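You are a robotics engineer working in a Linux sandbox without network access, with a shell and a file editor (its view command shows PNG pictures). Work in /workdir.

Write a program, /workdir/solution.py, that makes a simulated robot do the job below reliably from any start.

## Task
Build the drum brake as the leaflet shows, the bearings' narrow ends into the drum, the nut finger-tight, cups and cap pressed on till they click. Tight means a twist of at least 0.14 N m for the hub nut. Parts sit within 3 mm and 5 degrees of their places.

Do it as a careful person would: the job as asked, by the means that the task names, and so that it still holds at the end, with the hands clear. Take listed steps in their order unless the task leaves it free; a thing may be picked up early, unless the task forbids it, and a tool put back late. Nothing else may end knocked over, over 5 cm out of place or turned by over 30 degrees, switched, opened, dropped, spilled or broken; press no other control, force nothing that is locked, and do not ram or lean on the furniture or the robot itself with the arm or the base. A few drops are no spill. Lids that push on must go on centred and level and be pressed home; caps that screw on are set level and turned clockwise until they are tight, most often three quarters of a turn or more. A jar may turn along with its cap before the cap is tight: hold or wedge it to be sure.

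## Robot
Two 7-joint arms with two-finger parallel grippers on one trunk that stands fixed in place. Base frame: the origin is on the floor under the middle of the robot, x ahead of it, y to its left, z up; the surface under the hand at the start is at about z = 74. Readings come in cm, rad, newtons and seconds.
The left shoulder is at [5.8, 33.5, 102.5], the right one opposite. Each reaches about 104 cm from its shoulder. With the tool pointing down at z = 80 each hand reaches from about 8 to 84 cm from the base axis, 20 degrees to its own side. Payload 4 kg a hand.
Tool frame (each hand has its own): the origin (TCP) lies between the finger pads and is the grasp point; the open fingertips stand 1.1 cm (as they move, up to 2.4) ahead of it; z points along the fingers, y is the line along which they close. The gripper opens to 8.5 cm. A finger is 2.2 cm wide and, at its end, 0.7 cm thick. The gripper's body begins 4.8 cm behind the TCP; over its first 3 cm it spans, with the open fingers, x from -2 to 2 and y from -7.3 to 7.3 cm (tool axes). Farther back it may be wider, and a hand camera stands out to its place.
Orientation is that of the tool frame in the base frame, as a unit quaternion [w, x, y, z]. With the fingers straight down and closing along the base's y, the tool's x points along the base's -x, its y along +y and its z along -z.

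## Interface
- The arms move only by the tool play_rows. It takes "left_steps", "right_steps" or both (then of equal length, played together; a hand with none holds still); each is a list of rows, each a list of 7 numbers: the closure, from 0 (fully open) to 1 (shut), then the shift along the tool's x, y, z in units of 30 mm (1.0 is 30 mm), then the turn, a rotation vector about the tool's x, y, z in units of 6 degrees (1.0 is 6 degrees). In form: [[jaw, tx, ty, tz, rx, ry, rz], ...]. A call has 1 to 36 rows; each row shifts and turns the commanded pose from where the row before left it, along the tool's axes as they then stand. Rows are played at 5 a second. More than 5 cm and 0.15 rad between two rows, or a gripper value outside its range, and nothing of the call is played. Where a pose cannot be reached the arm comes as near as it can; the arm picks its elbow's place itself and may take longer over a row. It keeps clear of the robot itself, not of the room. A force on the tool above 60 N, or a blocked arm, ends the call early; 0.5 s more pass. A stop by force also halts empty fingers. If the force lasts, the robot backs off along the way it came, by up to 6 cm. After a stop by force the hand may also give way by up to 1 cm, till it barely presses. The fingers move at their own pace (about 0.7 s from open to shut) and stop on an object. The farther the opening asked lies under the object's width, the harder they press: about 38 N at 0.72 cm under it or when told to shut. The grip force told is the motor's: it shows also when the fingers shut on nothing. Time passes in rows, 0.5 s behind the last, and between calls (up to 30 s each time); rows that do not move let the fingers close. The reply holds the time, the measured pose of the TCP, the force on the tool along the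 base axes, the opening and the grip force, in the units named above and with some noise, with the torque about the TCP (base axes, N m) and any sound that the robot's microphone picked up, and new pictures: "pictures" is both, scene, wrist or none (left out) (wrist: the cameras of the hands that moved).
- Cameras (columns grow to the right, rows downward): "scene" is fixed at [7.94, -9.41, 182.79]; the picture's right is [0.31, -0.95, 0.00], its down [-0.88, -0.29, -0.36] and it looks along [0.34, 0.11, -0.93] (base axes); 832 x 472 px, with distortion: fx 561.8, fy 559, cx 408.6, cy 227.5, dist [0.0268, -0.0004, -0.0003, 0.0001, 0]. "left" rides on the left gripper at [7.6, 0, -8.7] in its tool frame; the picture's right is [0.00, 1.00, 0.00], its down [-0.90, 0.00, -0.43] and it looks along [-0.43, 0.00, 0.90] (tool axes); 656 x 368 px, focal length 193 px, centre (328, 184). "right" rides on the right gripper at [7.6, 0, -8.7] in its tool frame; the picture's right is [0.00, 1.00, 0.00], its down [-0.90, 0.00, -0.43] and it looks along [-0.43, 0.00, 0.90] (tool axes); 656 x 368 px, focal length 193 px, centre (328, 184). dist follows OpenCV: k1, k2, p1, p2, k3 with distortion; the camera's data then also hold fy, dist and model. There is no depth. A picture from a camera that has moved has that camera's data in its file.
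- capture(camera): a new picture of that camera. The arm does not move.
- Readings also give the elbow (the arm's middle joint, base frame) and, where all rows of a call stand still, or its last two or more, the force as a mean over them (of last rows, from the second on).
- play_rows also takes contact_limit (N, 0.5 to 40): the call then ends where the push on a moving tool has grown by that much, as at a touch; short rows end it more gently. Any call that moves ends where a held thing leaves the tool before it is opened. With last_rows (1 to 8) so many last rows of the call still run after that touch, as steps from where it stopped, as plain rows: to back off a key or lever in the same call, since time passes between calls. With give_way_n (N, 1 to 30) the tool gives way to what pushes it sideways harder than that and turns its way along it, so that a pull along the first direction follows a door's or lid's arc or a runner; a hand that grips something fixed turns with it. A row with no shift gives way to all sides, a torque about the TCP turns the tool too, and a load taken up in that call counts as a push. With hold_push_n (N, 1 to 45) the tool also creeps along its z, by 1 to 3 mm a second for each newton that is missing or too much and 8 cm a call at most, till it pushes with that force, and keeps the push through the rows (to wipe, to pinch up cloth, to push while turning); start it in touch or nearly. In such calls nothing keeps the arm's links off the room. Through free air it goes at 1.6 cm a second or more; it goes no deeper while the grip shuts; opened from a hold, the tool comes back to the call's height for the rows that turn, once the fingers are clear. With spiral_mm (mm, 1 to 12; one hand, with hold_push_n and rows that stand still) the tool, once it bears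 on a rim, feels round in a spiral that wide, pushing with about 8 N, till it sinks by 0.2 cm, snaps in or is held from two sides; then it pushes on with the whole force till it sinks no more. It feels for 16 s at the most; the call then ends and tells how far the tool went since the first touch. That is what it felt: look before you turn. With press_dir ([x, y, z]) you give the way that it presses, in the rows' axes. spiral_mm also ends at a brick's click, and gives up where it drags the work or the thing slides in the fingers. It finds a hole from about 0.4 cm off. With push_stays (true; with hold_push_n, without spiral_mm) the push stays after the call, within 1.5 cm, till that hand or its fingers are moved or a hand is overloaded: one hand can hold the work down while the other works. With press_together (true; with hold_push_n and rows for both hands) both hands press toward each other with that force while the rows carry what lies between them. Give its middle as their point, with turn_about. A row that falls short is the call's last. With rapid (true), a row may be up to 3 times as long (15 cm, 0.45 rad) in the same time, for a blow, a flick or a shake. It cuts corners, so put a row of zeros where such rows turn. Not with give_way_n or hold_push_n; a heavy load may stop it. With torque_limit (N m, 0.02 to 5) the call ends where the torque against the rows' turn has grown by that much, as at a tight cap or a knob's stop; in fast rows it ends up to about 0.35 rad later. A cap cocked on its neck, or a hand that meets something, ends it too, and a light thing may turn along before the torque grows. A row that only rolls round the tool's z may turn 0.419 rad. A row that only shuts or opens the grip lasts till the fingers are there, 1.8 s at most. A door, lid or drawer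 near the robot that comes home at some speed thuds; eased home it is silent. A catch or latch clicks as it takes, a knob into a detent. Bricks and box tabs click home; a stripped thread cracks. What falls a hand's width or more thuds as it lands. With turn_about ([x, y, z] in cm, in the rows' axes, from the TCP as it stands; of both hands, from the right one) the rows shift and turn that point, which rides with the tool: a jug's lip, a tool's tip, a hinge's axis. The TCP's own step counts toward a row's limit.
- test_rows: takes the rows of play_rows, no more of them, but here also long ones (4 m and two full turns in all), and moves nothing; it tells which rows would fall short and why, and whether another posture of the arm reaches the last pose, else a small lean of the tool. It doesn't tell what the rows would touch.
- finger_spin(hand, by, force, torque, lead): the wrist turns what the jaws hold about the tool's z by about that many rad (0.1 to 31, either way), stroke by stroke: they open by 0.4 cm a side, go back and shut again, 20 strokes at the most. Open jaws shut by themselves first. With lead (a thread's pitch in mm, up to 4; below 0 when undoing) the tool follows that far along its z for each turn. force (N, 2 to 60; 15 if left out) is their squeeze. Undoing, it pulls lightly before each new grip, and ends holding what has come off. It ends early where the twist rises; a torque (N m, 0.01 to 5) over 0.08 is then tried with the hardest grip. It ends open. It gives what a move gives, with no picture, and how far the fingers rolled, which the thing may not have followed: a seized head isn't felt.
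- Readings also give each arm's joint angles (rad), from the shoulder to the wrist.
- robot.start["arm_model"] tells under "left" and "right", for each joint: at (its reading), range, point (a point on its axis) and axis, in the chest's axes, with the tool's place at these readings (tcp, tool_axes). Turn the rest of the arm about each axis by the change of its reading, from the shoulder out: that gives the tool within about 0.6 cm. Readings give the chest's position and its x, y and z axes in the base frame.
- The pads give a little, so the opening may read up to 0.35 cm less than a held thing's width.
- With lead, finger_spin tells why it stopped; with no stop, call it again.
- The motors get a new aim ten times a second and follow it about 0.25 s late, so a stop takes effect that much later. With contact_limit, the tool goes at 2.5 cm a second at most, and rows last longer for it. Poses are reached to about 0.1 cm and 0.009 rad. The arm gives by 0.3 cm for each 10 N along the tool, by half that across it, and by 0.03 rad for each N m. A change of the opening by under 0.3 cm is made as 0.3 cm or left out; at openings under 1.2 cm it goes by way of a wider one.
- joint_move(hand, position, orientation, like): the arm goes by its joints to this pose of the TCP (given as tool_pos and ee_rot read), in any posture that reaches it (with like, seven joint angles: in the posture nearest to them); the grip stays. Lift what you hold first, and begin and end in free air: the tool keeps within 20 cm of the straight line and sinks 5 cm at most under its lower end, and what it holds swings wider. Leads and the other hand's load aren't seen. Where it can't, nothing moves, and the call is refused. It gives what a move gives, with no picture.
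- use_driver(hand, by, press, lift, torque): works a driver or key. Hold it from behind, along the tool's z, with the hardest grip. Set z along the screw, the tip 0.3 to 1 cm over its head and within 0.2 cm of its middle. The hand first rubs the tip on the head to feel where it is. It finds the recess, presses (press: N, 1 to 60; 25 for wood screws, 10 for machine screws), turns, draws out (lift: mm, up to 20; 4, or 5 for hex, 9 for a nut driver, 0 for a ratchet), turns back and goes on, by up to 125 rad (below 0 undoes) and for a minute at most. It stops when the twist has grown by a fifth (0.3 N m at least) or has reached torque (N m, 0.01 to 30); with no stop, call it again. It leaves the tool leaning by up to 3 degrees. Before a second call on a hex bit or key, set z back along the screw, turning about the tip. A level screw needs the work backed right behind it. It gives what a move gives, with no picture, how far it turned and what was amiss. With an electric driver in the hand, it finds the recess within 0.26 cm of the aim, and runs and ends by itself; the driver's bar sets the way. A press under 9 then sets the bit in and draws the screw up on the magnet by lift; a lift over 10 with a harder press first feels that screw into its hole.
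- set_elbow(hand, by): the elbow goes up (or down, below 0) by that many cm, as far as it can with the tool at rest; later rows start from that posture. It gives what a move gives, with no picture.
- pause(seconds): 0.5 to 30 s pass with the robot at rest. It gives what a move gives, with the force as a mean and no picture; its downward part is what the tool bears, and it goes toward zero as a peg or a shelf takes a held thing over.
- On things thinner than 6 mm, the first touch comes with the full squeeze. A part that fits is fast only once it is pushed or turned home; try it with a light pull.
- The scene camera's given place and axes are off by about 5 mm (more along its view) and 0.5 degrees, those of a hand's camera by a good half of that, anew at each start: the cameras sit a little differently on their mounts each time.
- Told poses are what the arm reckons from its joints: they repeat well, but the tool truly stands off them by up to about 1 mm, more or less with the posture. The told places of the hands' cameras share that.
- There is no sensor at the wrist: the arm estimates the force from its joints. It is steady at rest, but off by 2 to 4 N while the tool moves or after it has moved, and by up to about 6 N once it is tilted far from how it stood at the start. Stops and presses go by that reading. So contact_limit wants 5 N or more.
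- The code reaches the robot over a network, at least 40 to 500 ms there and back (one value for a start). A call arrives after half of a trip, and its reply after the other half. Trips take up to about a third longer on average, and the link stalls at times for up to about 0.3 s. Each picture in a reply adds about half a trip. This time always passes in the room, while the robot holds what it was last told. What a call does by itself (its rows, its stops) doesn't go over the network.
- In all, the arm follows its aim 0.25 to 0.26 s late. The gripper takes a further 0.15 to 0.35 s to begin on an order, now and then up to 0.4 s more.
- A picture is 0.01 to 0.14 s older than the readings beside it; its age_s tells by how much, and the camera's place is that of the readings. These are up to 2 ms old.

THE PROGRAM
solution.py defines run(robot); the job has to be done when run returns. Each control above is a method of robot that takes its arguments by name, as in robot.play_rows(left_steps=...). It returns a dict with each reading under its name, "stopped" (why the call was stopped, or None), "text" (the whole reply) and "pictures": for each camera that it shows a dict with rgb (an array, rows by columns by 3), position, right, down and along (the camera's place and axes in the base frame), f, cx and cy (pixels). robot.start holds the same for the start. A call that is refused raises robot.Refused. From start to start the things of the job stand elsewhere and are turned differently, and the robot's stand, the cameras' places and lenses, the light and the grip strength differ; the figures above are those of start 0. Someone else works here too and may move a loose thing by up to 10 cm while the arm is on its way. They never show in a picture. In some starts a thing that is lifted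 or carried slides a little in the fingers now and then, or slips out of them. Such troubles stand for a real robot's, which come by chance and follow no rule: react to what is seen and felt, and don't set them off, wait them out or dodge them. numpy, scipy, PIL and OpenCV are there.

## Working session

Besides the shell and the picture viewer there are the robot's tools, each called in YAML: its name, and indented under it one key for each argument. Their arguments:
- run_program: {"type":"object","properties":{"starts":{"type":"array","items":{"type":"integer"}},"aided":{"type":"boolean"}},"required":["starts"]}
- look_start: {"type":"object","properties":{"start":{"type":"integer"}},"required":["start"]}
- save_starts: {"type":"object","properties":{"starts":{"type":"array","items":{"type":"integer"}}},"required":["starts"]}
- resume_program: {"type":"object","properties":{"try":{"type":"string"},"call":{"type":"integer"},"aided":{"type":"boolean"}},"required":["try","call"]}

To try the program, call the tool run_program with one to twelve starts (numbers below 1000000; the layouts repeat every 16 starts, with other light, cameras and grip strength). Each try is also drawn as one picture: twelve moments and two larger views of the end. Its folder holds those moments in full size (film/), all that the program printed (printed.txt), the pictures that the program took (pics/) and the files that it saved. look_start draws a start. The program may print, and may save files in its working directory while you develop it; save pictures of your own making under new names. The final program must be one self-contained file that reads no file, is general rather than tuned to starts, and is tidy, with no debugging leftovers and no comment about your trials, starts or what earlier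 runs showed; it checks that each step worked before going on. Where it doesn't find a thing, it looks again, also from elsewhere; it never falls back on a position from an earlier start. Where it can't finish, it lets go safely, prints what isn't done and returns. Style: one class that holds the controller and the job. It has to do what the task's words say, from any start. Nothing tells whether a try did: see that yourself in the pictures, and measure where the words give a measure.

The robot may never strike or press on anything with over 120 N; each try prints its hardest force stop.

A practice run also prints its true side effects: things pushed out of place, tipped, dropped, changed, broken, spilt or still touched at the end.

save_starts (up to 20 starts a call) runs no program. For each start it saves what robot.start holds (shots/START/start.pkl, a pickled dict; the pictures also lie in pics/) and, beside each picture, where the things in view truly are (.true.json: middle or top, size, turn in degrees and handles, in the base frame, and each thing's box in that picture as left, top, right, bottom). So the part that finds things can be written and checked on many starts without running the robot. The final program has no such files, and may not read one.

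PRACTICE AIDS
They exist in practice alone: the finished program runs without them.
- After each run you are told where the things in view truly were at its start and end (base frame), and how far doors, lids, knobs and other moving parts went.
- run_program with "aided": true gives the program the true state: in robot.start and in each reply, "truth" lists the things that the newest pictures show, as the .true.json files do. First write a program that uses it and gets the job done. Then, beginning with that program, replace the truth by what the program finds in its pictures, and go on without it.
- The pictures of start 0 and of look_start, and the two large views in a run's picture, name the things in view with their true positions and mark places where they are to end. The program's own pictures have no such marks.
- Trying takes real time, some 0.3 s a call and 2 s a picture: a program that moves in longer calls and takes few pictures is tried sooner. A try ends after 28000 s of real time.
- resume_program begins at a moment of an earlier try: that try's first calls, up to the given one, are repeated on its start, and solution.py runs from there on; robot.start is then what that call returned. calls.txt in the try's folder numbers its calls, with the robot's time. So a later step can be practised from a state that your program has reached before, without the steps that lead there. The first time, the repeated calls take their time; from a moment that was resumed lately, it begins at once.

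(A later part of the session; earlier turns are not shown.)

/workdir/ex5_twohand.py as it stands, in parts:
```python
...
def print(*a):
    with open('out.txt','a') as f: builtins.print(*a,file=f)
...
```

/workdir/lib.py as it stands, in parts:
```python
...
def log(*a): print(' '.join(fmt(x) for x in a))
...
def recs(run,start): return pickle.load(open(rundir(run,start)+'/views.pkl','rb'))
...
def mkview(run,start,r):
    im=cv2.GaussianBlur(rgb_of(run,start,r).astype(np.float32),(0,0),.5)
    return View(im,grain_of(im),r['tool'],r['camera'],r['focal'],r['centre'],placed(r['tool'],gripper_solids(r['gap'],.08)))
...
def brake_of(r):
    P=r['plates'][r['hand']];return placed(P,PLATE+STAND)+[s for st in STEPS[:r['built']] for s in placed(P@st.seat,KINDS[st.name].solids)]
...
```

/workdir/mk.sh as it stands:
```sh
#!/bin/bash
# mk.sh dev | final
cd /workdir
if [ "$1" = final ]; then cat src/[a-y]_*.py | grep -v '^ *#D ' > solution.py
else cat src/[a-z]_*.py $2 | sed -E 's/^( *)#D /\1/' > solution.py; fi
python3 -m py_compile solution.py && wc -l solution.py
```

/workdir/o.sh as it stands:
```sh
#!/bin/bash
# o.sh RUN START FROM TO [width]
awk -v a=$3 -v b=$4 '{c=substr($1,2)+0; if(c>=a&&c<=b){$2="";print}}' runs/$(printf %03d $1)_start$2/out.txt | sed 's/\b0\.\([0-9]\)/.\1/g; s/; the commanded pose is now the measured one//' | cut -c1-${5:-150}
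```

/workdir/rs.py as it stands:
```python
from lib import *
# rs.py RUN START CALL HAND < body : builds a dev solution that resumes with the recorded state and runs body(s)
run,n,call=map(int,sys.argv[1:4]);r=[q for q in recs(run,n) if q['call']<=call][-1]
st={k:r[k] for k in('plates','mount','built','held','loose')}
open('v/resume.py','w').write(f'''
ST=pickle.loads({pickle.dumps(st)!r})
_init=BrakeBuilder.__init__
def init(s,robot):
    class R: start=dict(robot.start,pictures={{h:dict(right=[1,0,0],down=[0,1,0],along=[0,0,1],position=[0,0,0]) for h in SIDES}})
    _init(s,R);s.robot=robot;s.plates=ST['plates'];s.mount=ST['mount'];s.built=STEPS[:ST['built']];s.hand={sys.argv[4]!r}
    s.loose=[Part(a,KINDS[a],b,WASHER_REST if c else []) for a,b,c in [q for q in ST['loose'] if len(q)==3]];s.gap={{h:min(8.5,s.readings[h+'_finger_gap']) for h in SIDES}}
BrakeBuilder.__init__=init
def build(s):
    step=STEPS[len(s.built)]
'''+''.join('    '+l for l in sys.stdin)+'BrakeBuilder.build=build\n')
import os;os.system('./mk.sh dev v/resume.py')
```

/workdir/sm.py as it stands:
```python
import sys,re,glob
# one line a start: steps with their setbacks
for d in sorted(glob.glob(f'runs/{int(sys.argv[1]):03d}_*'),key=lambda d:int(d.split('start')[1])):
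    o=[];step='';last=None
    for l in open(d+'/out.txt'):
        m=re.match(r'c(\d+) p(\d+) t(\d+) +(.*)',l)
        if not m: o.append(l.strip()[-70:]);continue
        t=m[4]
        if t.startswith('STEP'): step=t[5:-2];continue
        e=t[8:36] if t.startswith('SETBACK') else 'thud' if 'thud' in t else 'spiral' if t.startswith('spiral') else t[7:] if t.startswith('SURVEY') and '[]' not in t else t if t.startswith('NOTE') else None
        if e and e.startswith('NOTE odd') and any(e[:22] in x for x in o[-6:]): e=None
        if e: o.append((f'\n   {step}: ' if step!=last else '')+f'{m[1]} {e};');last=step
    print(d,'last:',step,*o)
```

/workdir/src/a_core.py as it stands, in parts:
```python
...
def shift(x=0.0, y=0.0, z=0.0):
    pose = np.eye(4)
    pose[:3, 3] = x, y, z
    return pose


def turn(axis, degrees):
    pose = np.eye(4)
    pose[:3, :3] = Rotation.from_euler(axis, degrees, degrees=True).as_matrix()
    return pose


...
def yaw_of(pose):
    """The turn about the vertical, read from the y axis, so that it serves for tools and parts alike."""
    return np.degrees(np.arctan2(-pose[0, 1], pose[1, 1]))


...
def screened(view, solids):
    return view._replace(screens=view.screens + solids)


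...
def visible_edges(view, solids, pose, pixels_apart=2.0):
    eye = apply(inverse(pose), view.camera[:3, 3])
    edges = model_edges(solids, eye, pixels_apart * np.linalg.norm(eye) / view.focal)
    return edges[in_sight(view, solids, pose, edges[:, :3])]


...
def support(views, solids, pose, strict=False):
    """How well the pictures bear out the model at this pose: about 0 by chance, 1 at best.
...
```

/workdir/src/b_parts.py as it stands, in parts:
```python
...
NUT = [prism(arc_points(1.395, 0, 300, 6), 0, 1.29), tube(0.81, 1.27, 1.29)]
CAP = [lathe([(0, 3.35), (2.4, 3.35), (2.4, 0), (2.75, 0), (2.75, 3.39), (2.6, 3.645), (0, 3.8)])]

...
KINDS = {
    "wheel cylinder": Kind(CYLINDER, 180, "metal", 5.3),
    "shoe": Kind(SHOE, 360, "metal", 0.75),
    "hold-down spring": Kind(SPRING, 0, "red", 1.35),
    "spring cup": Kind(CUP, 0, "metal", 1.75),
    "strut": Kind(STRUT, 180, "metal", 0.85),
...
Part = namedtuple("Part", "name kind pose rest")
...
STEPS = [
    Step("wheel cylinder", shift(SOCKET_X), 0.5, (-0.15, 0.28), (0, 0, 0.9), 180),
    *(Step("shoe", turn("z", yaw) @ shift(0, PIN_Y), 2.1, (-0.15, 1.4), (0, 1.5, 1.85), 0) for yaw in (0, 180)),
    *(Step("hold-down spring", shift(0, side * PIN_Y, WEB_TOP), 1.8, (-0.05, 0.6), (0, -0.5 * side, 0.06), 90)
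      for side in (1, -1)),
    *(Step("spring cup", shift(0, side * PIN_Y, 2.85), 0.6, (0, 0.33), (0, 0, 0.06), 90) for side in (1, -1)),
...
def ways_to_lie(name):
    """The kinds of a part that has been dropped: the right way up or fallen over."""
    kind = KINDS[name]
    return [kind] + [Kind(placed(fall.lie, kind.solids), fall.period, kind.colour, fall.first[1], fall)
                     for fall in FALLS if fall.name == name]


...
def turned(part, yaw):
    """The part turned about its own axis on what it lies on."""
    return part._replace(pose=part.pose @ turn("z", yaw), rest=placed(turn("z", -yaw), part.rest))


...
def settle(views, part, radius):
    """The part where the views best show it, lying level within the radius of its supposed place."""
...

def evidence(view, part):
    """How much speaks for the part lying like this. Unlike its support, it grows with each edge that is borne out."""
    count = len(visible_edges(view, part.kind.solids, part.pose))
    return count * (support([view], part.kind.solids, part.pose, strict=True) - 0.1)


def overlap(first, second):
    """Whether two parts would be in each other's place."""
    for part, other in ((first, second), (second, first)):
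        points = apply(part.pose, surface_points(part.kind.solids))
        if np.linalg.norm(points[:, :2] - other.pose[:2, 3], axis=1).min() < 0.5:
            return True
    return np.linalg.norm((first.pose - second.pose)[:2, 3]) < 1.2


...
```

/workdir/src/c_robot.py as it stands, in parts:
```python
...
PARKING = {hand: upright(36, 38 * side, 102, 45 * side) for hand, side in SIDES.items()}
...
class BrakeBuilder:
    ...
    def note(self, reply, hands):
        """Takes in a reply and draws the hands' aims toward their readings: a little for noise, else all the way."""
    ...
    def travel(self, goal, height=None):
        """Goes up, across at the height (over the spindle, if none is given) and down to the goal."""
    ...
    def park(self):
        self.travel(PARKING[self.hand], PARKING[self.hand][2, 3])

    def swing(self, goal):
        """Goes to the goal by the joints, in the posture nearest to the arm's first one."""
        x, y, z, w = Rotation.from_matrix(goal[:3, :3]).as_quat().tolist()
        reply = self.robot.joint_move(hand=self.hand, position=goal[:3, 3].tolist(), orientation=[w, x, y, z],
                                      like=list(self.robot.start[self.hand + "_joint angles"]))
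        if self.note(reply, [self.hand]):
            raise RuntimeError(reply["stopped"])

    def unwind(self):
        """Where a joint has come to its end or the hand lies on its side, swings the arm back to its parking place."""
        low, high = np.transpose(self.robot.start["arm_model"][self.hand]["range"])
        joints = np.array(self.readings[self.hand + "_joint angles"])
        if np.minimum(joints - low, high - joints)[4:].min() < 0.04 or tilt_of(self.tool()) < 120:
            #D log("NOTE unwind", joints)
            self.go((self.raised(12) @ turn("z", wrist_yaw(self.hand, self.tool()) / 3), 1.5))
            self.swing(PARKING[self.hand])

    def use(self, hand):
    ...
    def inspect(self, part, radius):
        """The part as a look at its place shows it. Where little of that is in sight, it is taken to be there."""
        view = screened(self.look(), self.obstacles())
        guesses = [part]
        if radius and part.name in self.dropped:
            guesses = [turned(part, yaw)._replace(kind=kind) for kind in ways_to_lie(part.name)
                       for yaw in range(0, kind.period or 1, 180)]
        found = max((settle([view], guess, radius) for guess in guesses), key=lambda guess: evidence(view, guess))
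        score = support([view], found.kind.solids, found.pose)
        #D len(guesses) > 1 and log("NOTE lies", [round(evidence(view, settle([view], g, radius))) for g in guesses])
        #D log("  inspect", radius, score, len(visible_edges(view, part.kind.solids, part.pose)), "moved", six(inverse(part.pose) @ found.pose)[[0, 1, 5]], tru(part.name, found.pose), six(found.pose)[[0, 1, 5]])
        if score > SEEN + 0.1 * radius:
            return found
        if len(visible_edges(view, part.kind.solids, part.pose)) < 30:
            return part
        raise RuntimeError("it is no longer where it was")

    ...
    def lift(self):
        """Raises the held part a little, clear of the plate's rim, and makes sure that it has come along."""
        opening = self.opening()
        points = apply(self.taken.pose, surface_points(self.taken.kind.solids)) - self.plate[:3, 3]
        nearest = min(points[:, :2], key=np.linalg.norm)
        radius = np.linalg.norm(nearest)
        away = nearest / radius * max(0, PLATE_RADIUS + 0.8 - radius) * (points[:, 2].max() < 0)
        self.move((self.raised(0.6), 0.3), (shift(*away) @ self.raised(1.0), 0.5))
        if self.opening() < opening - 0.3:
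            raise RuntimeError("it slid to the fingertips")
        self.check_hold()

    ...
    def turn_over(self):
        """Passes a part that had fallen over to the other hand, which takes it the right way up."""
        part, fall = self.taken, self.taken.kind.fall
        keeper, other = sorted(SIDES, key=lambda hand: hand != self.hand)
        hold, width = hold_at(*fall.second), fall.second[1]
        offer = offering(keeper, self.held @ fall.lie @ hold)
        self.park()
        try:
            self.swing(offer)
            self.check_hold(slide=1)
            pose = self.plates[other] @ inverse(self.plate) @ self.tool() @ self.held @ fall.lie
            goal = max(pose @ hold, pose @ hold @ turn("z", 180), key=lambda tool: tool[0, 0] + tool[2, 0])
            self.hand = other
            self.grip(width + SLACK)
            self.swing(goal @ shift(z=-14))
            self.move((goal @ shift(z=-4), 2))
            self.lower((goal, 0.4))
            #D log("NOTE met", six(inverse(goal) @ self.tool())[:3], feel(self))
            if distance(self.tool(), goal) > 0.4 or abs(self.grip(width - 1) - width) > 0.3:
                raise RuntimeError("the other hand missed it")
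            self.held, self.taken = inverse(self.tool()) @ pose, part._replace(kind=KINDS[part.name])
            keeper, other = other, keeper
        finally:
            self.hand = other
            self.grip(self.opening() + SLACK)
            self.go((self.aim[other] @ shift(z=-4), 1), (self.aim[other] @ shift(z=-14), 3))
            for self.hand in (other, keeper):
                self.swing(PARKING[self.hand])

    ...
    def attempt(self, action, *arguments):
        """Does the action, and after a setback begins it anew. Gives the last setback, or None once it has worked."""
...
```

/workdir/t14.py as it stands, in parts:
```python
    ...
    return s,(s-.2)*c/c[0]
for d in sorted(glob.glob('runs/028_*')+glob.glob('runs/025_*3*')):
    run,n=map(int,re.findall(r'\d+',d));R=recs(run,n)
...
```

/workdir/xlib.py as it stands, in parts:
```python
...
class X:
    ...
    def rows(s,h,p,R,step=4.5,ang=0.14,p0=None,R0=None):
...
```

```bash
cd /workdir && python3 - <<'E'
p='src/b_parts.py';s=open(p).read()
s=s.replace("(0, 3.35), (2.4, 3.35), (2.4, 0),","(0, 3.35), (2.55, 3.35), (2.55, 0),")
a=s.index("def evidence(view, part):");b=s.index("def overlap(")
s=s[:a]+'''def settle_dropped(view, part, radius):
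    """As settle, for a part that may have fallen over: of its ways to lie, the one with the most edges borne out."""
    def evidence(guess):
        count = len(visible_edges(view, guess.kind.solids, guess.pose))
        return count * (support([view], guess.kind.solids, guess.pose, strict=True) - 0.1)

    kinds = ways_to_lie(part.name)
    best = max((settle([view], turned(part, yaw)._replace(kind=kind), radius)
                for kind in kinds for yaw in range(0, kind.period or 1, 180)), key=evidence)
    #D log("NOTE lies", [round(evidence(best._replace(kind=kind)), 1) for kind in kinds])
    return max((best._replace(kind=kind) for kind in kinds), key=evidence)


'''+s[b:]
open(p,'w').write(s)
p='src/c_robot.py';s=open(p).read()
a=s.index("        guesses = [part]\n");b=s.index("        score = support([view], found.kind.solids")
s=s[:a]+'''        dropped = radius and part.name in self.dropped
        found = settle_dropped(view, part, radius) if dropped else settle([view], part, radius)
'''+s[b:]
s=''.join(l for l in s.splitlines(True) if 'len(guesses)' not in l)
s=s.replace('''    def unwind(self):''','''    def swing_back(self):
        try:
            self.swing(PARKING[self.hand])
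        except self.robot.Refused:
            #D log("NOTE no swing", self.hand)
            self.park()

    def unwind(self):''')
s=s.replace('''1.5))
            self.swing(PARKING[self.hand])''','''1.5))
            self.swing_back()''')
s=s.replace('''            for self.hand in (other, keeper):
                self.swing(PARKING[self.hand])''','''            self.swing_back()
            self.hand = keeper
            self.swing_back()''')
open(p,'w').write(s)
E
cat > t15.py <<'E'
from lib import *
import lib
L=[];lib.log=lambda *a:L.append(a[1])
def sc(run,n,R,i,nm):
    pose=R[i+1]['tool']@R[i+2]['held'];pose=shift(*pose[:3,3])@turn('z',yaw_of(pose));r=R[i]
    settle_dropped(screened(mkview(run,n,r),brake_of(r)),Part(nm,KINDS[nm],pose,[]),1.);return L[-1][0]-max(L[-1][1:])
O={}
for d in sorted(glob.glob('runs/028_*')+glob.glob('runs/025_*')):
    run,n=map(int,re.findall(r'\d+',d));R=recs(run,n)
    for k in (1,2,14):
        I=[i for i,r in enumerate(R) if r['built']==k and 'check_hold' in r['by']]
        if I: O.setdefault(STEPS[k].name,[]).append(sc(run,n,R,I[0]-2,STEPS[k].name))
for k,v in O.items(): print(k,np.sort(v)[[0,1,2,3,-1]])
for run,n,c,nm in((29,3,19,'shoe'),(30,8,17,'shoe'),(29,3,109,'cap')):
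    R=recs(run,n);print(sc(run,n,R,[r['call'] for r in R].index(c),nm))
E
python3 t15.py -D; ./o.sh 30 8 66 72 260; sed -n 68,73p runs/030_start8/calls.txt
```

```text
shoe [ 2.3  2.5  2.6  2.8 10.3]
cap [58.5 58.8 58.8 65.3 84.3]
-2.3000000000000114
-2.099999999999966
-102.00000000000001
c71  t916 SETBACK it found no way there; nothing moved
68 127.2 s play_rows
69 130.3 s play_rows
70 131.3 s play_rows
71 132.5 s play_rows
72 134.8 s play_rows
73 135.6 s play_rows
```

```bash
cd /workdir && python3 - <<'E'
p='src/c_robot.py';s=open(p).read()
a=s.index("    def swing(self, goal):");b=s.index("    def unwind(self):")
s=s[:a]+'''    def swing(self, goal):
        """Goes to the goal by the joints, in the posture nearest to the arm's first one; failing that, by rows."""
        x, y, z, w = Rotation.from_matrix(goal[:3, :3]).as_quat().tolist()
        try:
            reply = self.robot.joint_move(hand=self.hand, position=goal[:3, 3].tolist(), orientation=[w, x, y, z],
                                          like=list(self.robot.start[self.hand + "_joint angles"]))
        except self.robot.Refused:
            #D log("NOTE no swing", self.hand)
            self.travel(goal)
        else:
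            if self.note(reply, [self.hand]):
                raise RuntimeError(reply["stopped"])

'''+s[b:]
s=s.replace('''            self.swing_back()
            self.hand = keeper
            self.swing_back()''','''            self.swing(PARKING[other])
            self.hand = keeper
            self.swing(PARKING[keeper])''').replace("self.swing_back()","self.swing(PARKING[self.hand])")
open(p,'w').write(s)
E
cat > v/go.txt <<'E'
s.dropped={step.name};s.taken=Part(step.name,KINDS[step.name],np.eye(4),[]);s.loose=[]
for step in STEPS[len(s.built):][:N]:
    e=s.attempt(s.fit_drum if step.name=='drum' else s.fit_part,step);print(step.name,e)
    if e: break
    s.built.append(step);s.balked,s.taken=[],None
E
(echo N=1; cat v/go.txt) | python3 rs.py 28 29 372 right
```

```text
1538 solution.py
```

resume_program:
  try: "028_start29"
  call: 372

```text
start 29: the program ran to its end; ended at 1159 s after 178 calls; force stops 0; side effects: br outer is still touched; picture: runs/031_start29/film.png
truly, at the start (base frame, cm): wheel cylinder middle [40.3, -8.2, 75.8], turned -75.0 degrees; lined shoe middle [52.4, 18.1, 75.5], turned 74.0 degrees; hold-down spring middle [39.5, 13.9, 74.5], turned -129.0 degrees; lined shoe middle [51.6, 31.3, 75.5], turned 80.0 degrees; hold-down spring middle [41.5, 0.0, 74.5], turned -98.0 degrees; adjuster strut middle [34.9, 20.5, 74.8], turned -92.0 degrees; return spring middle [39.9, 31.7, 74.6], turned -98.0 degrees; large bearing middle [33.2, -21.8, 74.7], turned -95.0 degrees; hub drum middle [56.6, -21.8, 77.3], turned -100.0 degrees; small bearing middle [40.8, -28.2, 74.6], turned -115.0 degrees; thrust washer middle [48.0, -41.1, 75.3], turned -87.0 degrees; spring cup middle [38.9, 4.3, 74.4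], turned -59.0 degrees; spring cup middle [31.2, -4.1, 74.4], turned -83.0 degrees; hub nut middle [34.0, -35.2, 74.6], turned -82.0 degrees; grease cap middle [56.9, -38.0, 75.9], turned -92.0 degrees
truly, at the end (base frame, cm): hub drum middle [54.0, 3.0, 82.6], turned -90.0 degrees; small bearing middle [43.7, -3.1, 90.2], turned 162.0 degrees; thrust washer middle [48.0, -41.1, 75.3], turned -87.0 degrees; hub nut middle [34.0, -35.2, 74.6], turned -82.0 degrees; grease cap middle [56.9, -38.0, 75.9], turned -92.0 degrees; leaflet middle [80.6, 14.3, 87.3], turned -100.0 degrees; washer rest middle [48.0, -41.1, 74.6], turned -87.0 degrees
small bearing the arm fell short
```

```bash
cd /workdir && python3 sm.py 31 | sed -E 's/[0-9]+ NOTE odd[^;]*;//g; s/\b0\.([0-9])/.\1/g' | cut -c1-620; grep -h "gripped\|missed" runs/031_*/out.txt | cut -c1-80;  python3 rs.py 18 4 266 right < v/turn.txt
```

```text
runs/031_start29 last: small bearing 
   small bearing: 16 NOTE lies [13.60 65.00]; 24 thud; 24 it slipped out of the finger; 42 NOTE lies [12.90 63.30]; 57 NOTE met [.05 .02 .00] F[.50 .60 -4.30] gap 5.2; 64 it has to be laid down in th; 67 thud; 67 it slipped out of the finger; 84 NOTE lies [10.40 68.00]; 92 NOTE no swing right; 99 NOTE met [-.13 -.00 -.04] F[1.60 -.10 -3.60] gap 5.12; 106 it has to be laid down in th; 117 NOTE lies [53.90 24.20]; 127 the arm fell short; 136 NOTE lies [55.10 29.60]; 146 the arm fell short; 149 thud; 149 it slipped out of the finger; 167 NOTE lies [53.10 25.60]; 177 the arm fell short;
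c21 p8 t812   gripped F[3.50 0.50 5.40] gap 3.67
c47 p17 t865   gripped F[0.90 -0.40 5.30] gap 3.72
c89 p27 t974   gripped F[-0.90 -0.10 1.10] gap 3.84
c122 p31 t1059   gripped F[1.60 -1.90 3.40] gap 3.93
c141 p35 t1089   gripped F[-0.40 2.10 4.20] gap 3.93
c172 p45 t1151   gripped F[0.80 1.20 1.70] gap 3.93
1541 solution.py
```

resume_program:
  try: "018_start4"
  call: 266

```text
start 4: the program ran to its end; ended at 654 s after 34 calls; force stops 0; side effects: br outer was dropped, not set down; br cylinder was dropped, not set down; br inner was dropped, not set down; br shoe was dropped, not set down; br cap was dropped, not set down; picture: runs/032_start4/film.png
truly, at the start (base frame, cm): wheel cylinder middle [37.1, -10.3, 75.8], turned -93.0 degrees; lined shoe middle [51.8, 18.6, 75.5], turned 102.0 degrees; hold-down spring middle [38.0, 2.5, 74.5], turned -75.0 degrees; lined shoe middle [59.5, 32.7, 75.5], turned 90.0 degrees; hold-down spring middle [41.0, 8.7, 74.5], turned -112.0 degrees; adjuster strut middle [34.0, 23.6, 74.8], turned -72.0 degrees; return spring middle [39.9, 26.2, 74.6], turned -98.0 degrees; large bearing middle [37.8, -20.2, 74.7], turned -104.0 degrees; hub drum middle [57.3, -16.7, 77.3], turned -77.0 degrees; small bearing middle [38.2, -27.7, 74.6], turned -117.0 degrees; thrust washer middle [45.8, -37.9, 75.3], turned -123.0 degrees; spring cup middle [39.1, -1.6, 74.4], turned -105.0 degrees; spring cup middle [33.0, -2.7, 74.4], turned -103.0 degrees; hub nut middle [45.7, -31.6, 74.6], turned -70.0 degrees; grease cap middle [64.2, -37.5, 75.9], turned -94.0 degrees; washer rest middle [45.8, -37.9, 74.6], turned -123.0 degrees
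truly, at the end (base frame, cm): wheel cylinder middle [38.3, -9.5, 75.8], turned -95.0 degrees; lined shoe middle [58.4, 21.8, 75.5], turned 102.0 degrees; hold-down spring middle [37.6, 3.2, 74.5], turned -34.0 degrees; lined shoe middle [60.6, 45.0, 75.5], turned -100.0 degrees; hold-down spring middle [40.6, 9.2, 74.5], turned -98.0 degrees; adjuster strut middle [33.8, 25.7, 74.8], turned -73.0 degrees; return spring middle [36.8, 28.7, 74.6], turned -98.0 degrees; large bearing middle [37.6, -20.8, 74.7], turned -110.0 degrees; hub drum middle [57.3, -16.7, 77.3], turned -77.0 degrees; small bearing middle [38.2, -28.5, 74.6], turned -116.0 degrees; thrust washer middle [45.8, -37.9, 75.3], turned -123.0 degrees; spring cup middle [38.1, -2.1, 74.4], turned -137.0 degrees; spring cup middle [31.0, -3.7, 74.4], turned -158.0 degrees; hub nut middle [43.0, -31.0, 75.2], turned -92.0 degrees; grease cap middle [63.4, -38.0, 76.8], turned -173.0 degrees; washer rest middle [45.8, -37.9, 74.6], turned -123.0 degrees
```

```bash
cd /workdir && python3 sm.py 32 | sed -E 's/[0-9]+ NOTE odd[^;]*;//g; s/\b0\.([0-9])/.\1/g' | cut -c1-420; wc -l runs/029_start3/calls.txt
```

```text
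runs/032_start4 last: return spring 
   : 15 missing [shoe nut cap]; 15 NOTE found [[wheel cyl - [38.00 -10.00]] [shoe 1 [58.00 23.00]] [strut - [34.00 26.00]] [return sp 5 [37.00 29.00]] [large bea - [38.00 -21.00]] [small bea - [38.00 -29.00]]]; 
   shoe: 17 NOTE lies [271.00 267.10 -32.30 -29.30]; 32 NOTE now ; 
   return spring: 32 no hand can get at it;
563 runs/029_start3/calls.txt
```

```bash
cd /workdir && ./o.sh 31 29 20 24 150 | cut -c1-110;  ./o.sh 31 29 64 67 120; ./o.sh 31 29 146 149 120; python3 - <<'E'
import pickle,numpy as np
from scipy.spatial.transform import Rotation as R
np.set_printoptions(precision=2,suppress=True,linewidth=200)
J=pickle.load(open(f'/workdir/runs/031_start29/joints.pkl','rb'))
for c in (63,64,66,67,92,93,97,105,106,122,126,127,130,146,149):
    j=J[c-1];M=R.from_quat([*j[3][1:],j[3][0]]).as_matrix();print(c,j[0],np.array(j[2]).round(),round(np.degrees(np.arctan2(-M[0,1],M[1,1]))),M[2,2].round(2),np.array(j[4]))
E
```

```text
c21  t812 gripped F[3.50 .50 5.40] gap 3.67
c23  t814 hold .71 -.00 [-.04 -.06 .01 .36 .58 -.00] [-.05 -.06 -.00 .20 1.13 -.00] at [51.92 -18.65 74.90] F[
c24  t818 >> [heard: thud stopped in row 13 (right hand): the held thing left the tool]
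c24  t818 SETBACK it slipped out of the fingers
c24  t818 STEP small bearing 1
c64  t917 SETBACK it has to be laid down in the open for a proper hold
c64  t917 STEP small bearing 2
c67  t924 >> [heard: thud stopped in row 22 (left hand): the held thing left the tool]
c67  t924 SETBACK it slipped out of the fingers
c67  t924 STEP small bearing 3
c146  t1096 >> [right hand out of reach, approached as far as the arm can: row 4 (row 4: joint 1 at its end (1 is at the
c146  t1096 SETBACK the arm fell short
c146  t1096 STEP small bearing 6
c149  t1101 >> [heard: thud stopped in row 8 (right hand): the held thing left the tool]
c149  t1101 SETBACK it slipped out of the fingers
c149  t1101 STEP small bearing 7
63 right [ 36. -38. 102.] -45 -1.0 [ 1.71 -0.58  1.3   1.95  0.57  1.4   1.78]
64 left [ 36.  38. 102.] 45 -1.0 [-1.36  0.2  -1.36  1.9   0.21  1.21  2.29]
66 left [ 36.  38. 106.] 45 -1.0 [-1.48  0.13 -1.43  1.79  0.14  1.33  2.37]
67 left [ 39.   1. 106.] -160 -1.0 [ 0.43  0.41 -0.51  1.34  0.19  1.44 -1.27]
92 right [ 36. -38. 102.] -45 -1.0 [ 1.77 -0.67  1.25  1.95  0.64  1.47  1.69]
93 right [ 42.  -2. 100.] -90 0.0 [ 2.31 -1.7   1.61  2.18  0.28  0.23  1.4 ]
97 left [ 42.  16. 100.] 20 0.02 [-0.85  1.03 -0.71  2.06 -1.    1.14  1.14]
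105 right [ 36. -38. 102.] -45 -1.0 [ 1.72 -0.59  1.29  1.95  0.57  1.41  1.78]
106 left [ 36.  38. 102.] 45 -1.0 [-1.37  0.2  -1.37  1.9   0.21  1.21  2.28]
122 right [38. -6. 76.] -20 -1.0 [ 3.06 -1.2   1.83  1.98  1.32  1.2   0.99]
126 right [38. -6. 92.] -20 -1.0 [ 2.98 -0.97  1.57  1.83  0.99  1.43  1.17]
127 right [43. -3. 92.] -14 -1.0 [ 3.06 -1.06  1.58  1.63  1.07  1.53  1.36]
130 right [38. -6. 79.] -20 -1.0 [ 3.05 -1.19  1.76  1.96  1.26  1.25  1.02]
146 right [43. -3. 92.] -14 -1.0 [ 3.06 -1.06  1.58  1.63  1.06  1.53  1.35]
149 right [38. -6. 89.] -19 -1.0 [ 3.   -1.04  1.59  1.86  1.05  1.41  1.13]
```

```bash
cd /workdir && python3 - <<'E'
import pickle,glob,numpy as np
np.set_printoptions(precision=2,suppress=True,linewidth=200)
J=pickle.load(open(f'/workdir/runs/031_start29/joints.pkl','rb'))
for c in (24,33,47,50,51,55,62):
    j=J[c-1];print(c,j[0],np.array(j[2]).round(),np.array(j[4]))
A=[j for f in glob.glob('runs/02[58]_*/joints.pkl') for j in pickle.load(open(f,'rb'))]
for h in('left','right'):
    P=np.array([j[4] for j in A if j[0]==h and abs(j[2][0]-36)<.5 and j[2][2]>101]);print(h,'parked',P.min(0)[:3],P.max(0)[:3])
    P=sorted([j for j in A if j[0]==h and j[2][2]<101],key=lambda j:j[4][1]);print([(np.round(j[2]),j[4][:3]) for j in P[:40:13]])
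E
sed -n 1,40p arm.py
```

```text
24 right [ 49. -21. 102.] [-0.07  0.4  -0.48  1.49  0.19  1.29  2.  ]
33 right [ 36. -38. 102.] [-0.56  0.04 -0.41  1.91  0.02  1.19  2.5 ]
47 right [ 52. -19.  76.] [ 0.07  0.81 -0.37  1.73  0.43  0.68  1.78]
50 right [ 36. -38. 102.] [-0.57  0.04 -0.41  1.92  0.02  1.19  2.51]
51 right [ 42.  -2. 100.] [-0.77  1.5  -1.36  2.12 -0.71  0.31  2.35]
55 left [ 42.  16. 100.] [-0.85  1.04 -0.72  2.06 -0.99  1.14  1.13]
62 right [ 42. -16. 100.] [-1.08  1.34 -1.18  2.04 -0.55  0.78  2.24]
left parked [-1.4   0.02 -1.96] [-0.06  0.84  0.12]
[(array([31., 29., 92.]), [-0.211, 0.089, -0.403]), (array([38., 36., 95.]), [-0.318, 0.166, -0.255]), (array([38., 36., 95.]), [-0.463, 0.183, -0.419]), (array([35., 24., 92.]), [-0.363, 0.257, -0.794])]
right parked [-1.42  0.02 -1.74] [0.18 0.57 0.36]
[(array([ 33., -29.,  92.]), [0.187, 0.094, 0.045]), (array([ 38., -36.,  95.]), [-0.028, 0.152, 0.075]), (array([ 36., -29.,  92.]), [0.201, 0.159, 0.087]), (array([ 38., -36.,  95.]), [-0.487, 0.178, -0.443])]
import numpy as np
S=np.array([5.8,-33.5,102.5])
def tau(tip,lean,sw,az=None,m=2.5):
    tip=np.array(tip,float);d=tip-S;a=np.arctan2(d[1],d[0]) if az is None else np.radians(az)
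    z=np.array([np.cos(a)*np.sin(lean),np.sin(a)*np.sin(lean),-np.cos(lean)]);W=tip-33*z
    l=W-S;D=np.linalg.norm(l);l/=D;cb=(42.08**2+D*D-31.43**2)/(2*42.08*D)
    if cb>1: return np.nan,np.nan,np.nan
    up=np.array([0,0,1])-l[2]*l;up/=np.linalg.norm(up);side=np.cross(l,up)
    u=cb*l+np.sqrt(1-cb*cb)*(np.cos(sw)*up+np.sin(sw)*side);f=(W-S-42.08*u)/31.43
    M=(2.09+.4208*m)*u+(.94+.3143*m)*f+(.32+.33*m)*z
    return 9.81*M[:2]@u[:2]/np.linalg.norm(u[:2]),np.arccos(f@z),S[2]+42.08*u[2]
if __name__=='__main__':
    np.set_printoptions(precision=1,suppress=True,linewidth=170)
    for tip in((50,-17,79),(62.2,-20.5,79),(72,-20,79),(54,-2,98.4),(54,1,98.4),(54,3,94),(54,3,84.5),(60,6,94),(60,6,84.5)):
        print(tip,*[np.array([tau(tip,np.radians(l),np.radians(s))[0] for s in(0,25,50)]+[np.degrees(tau(tip,np.radians(l),.44)[1])]) for l in(0,20,35,45)])
```

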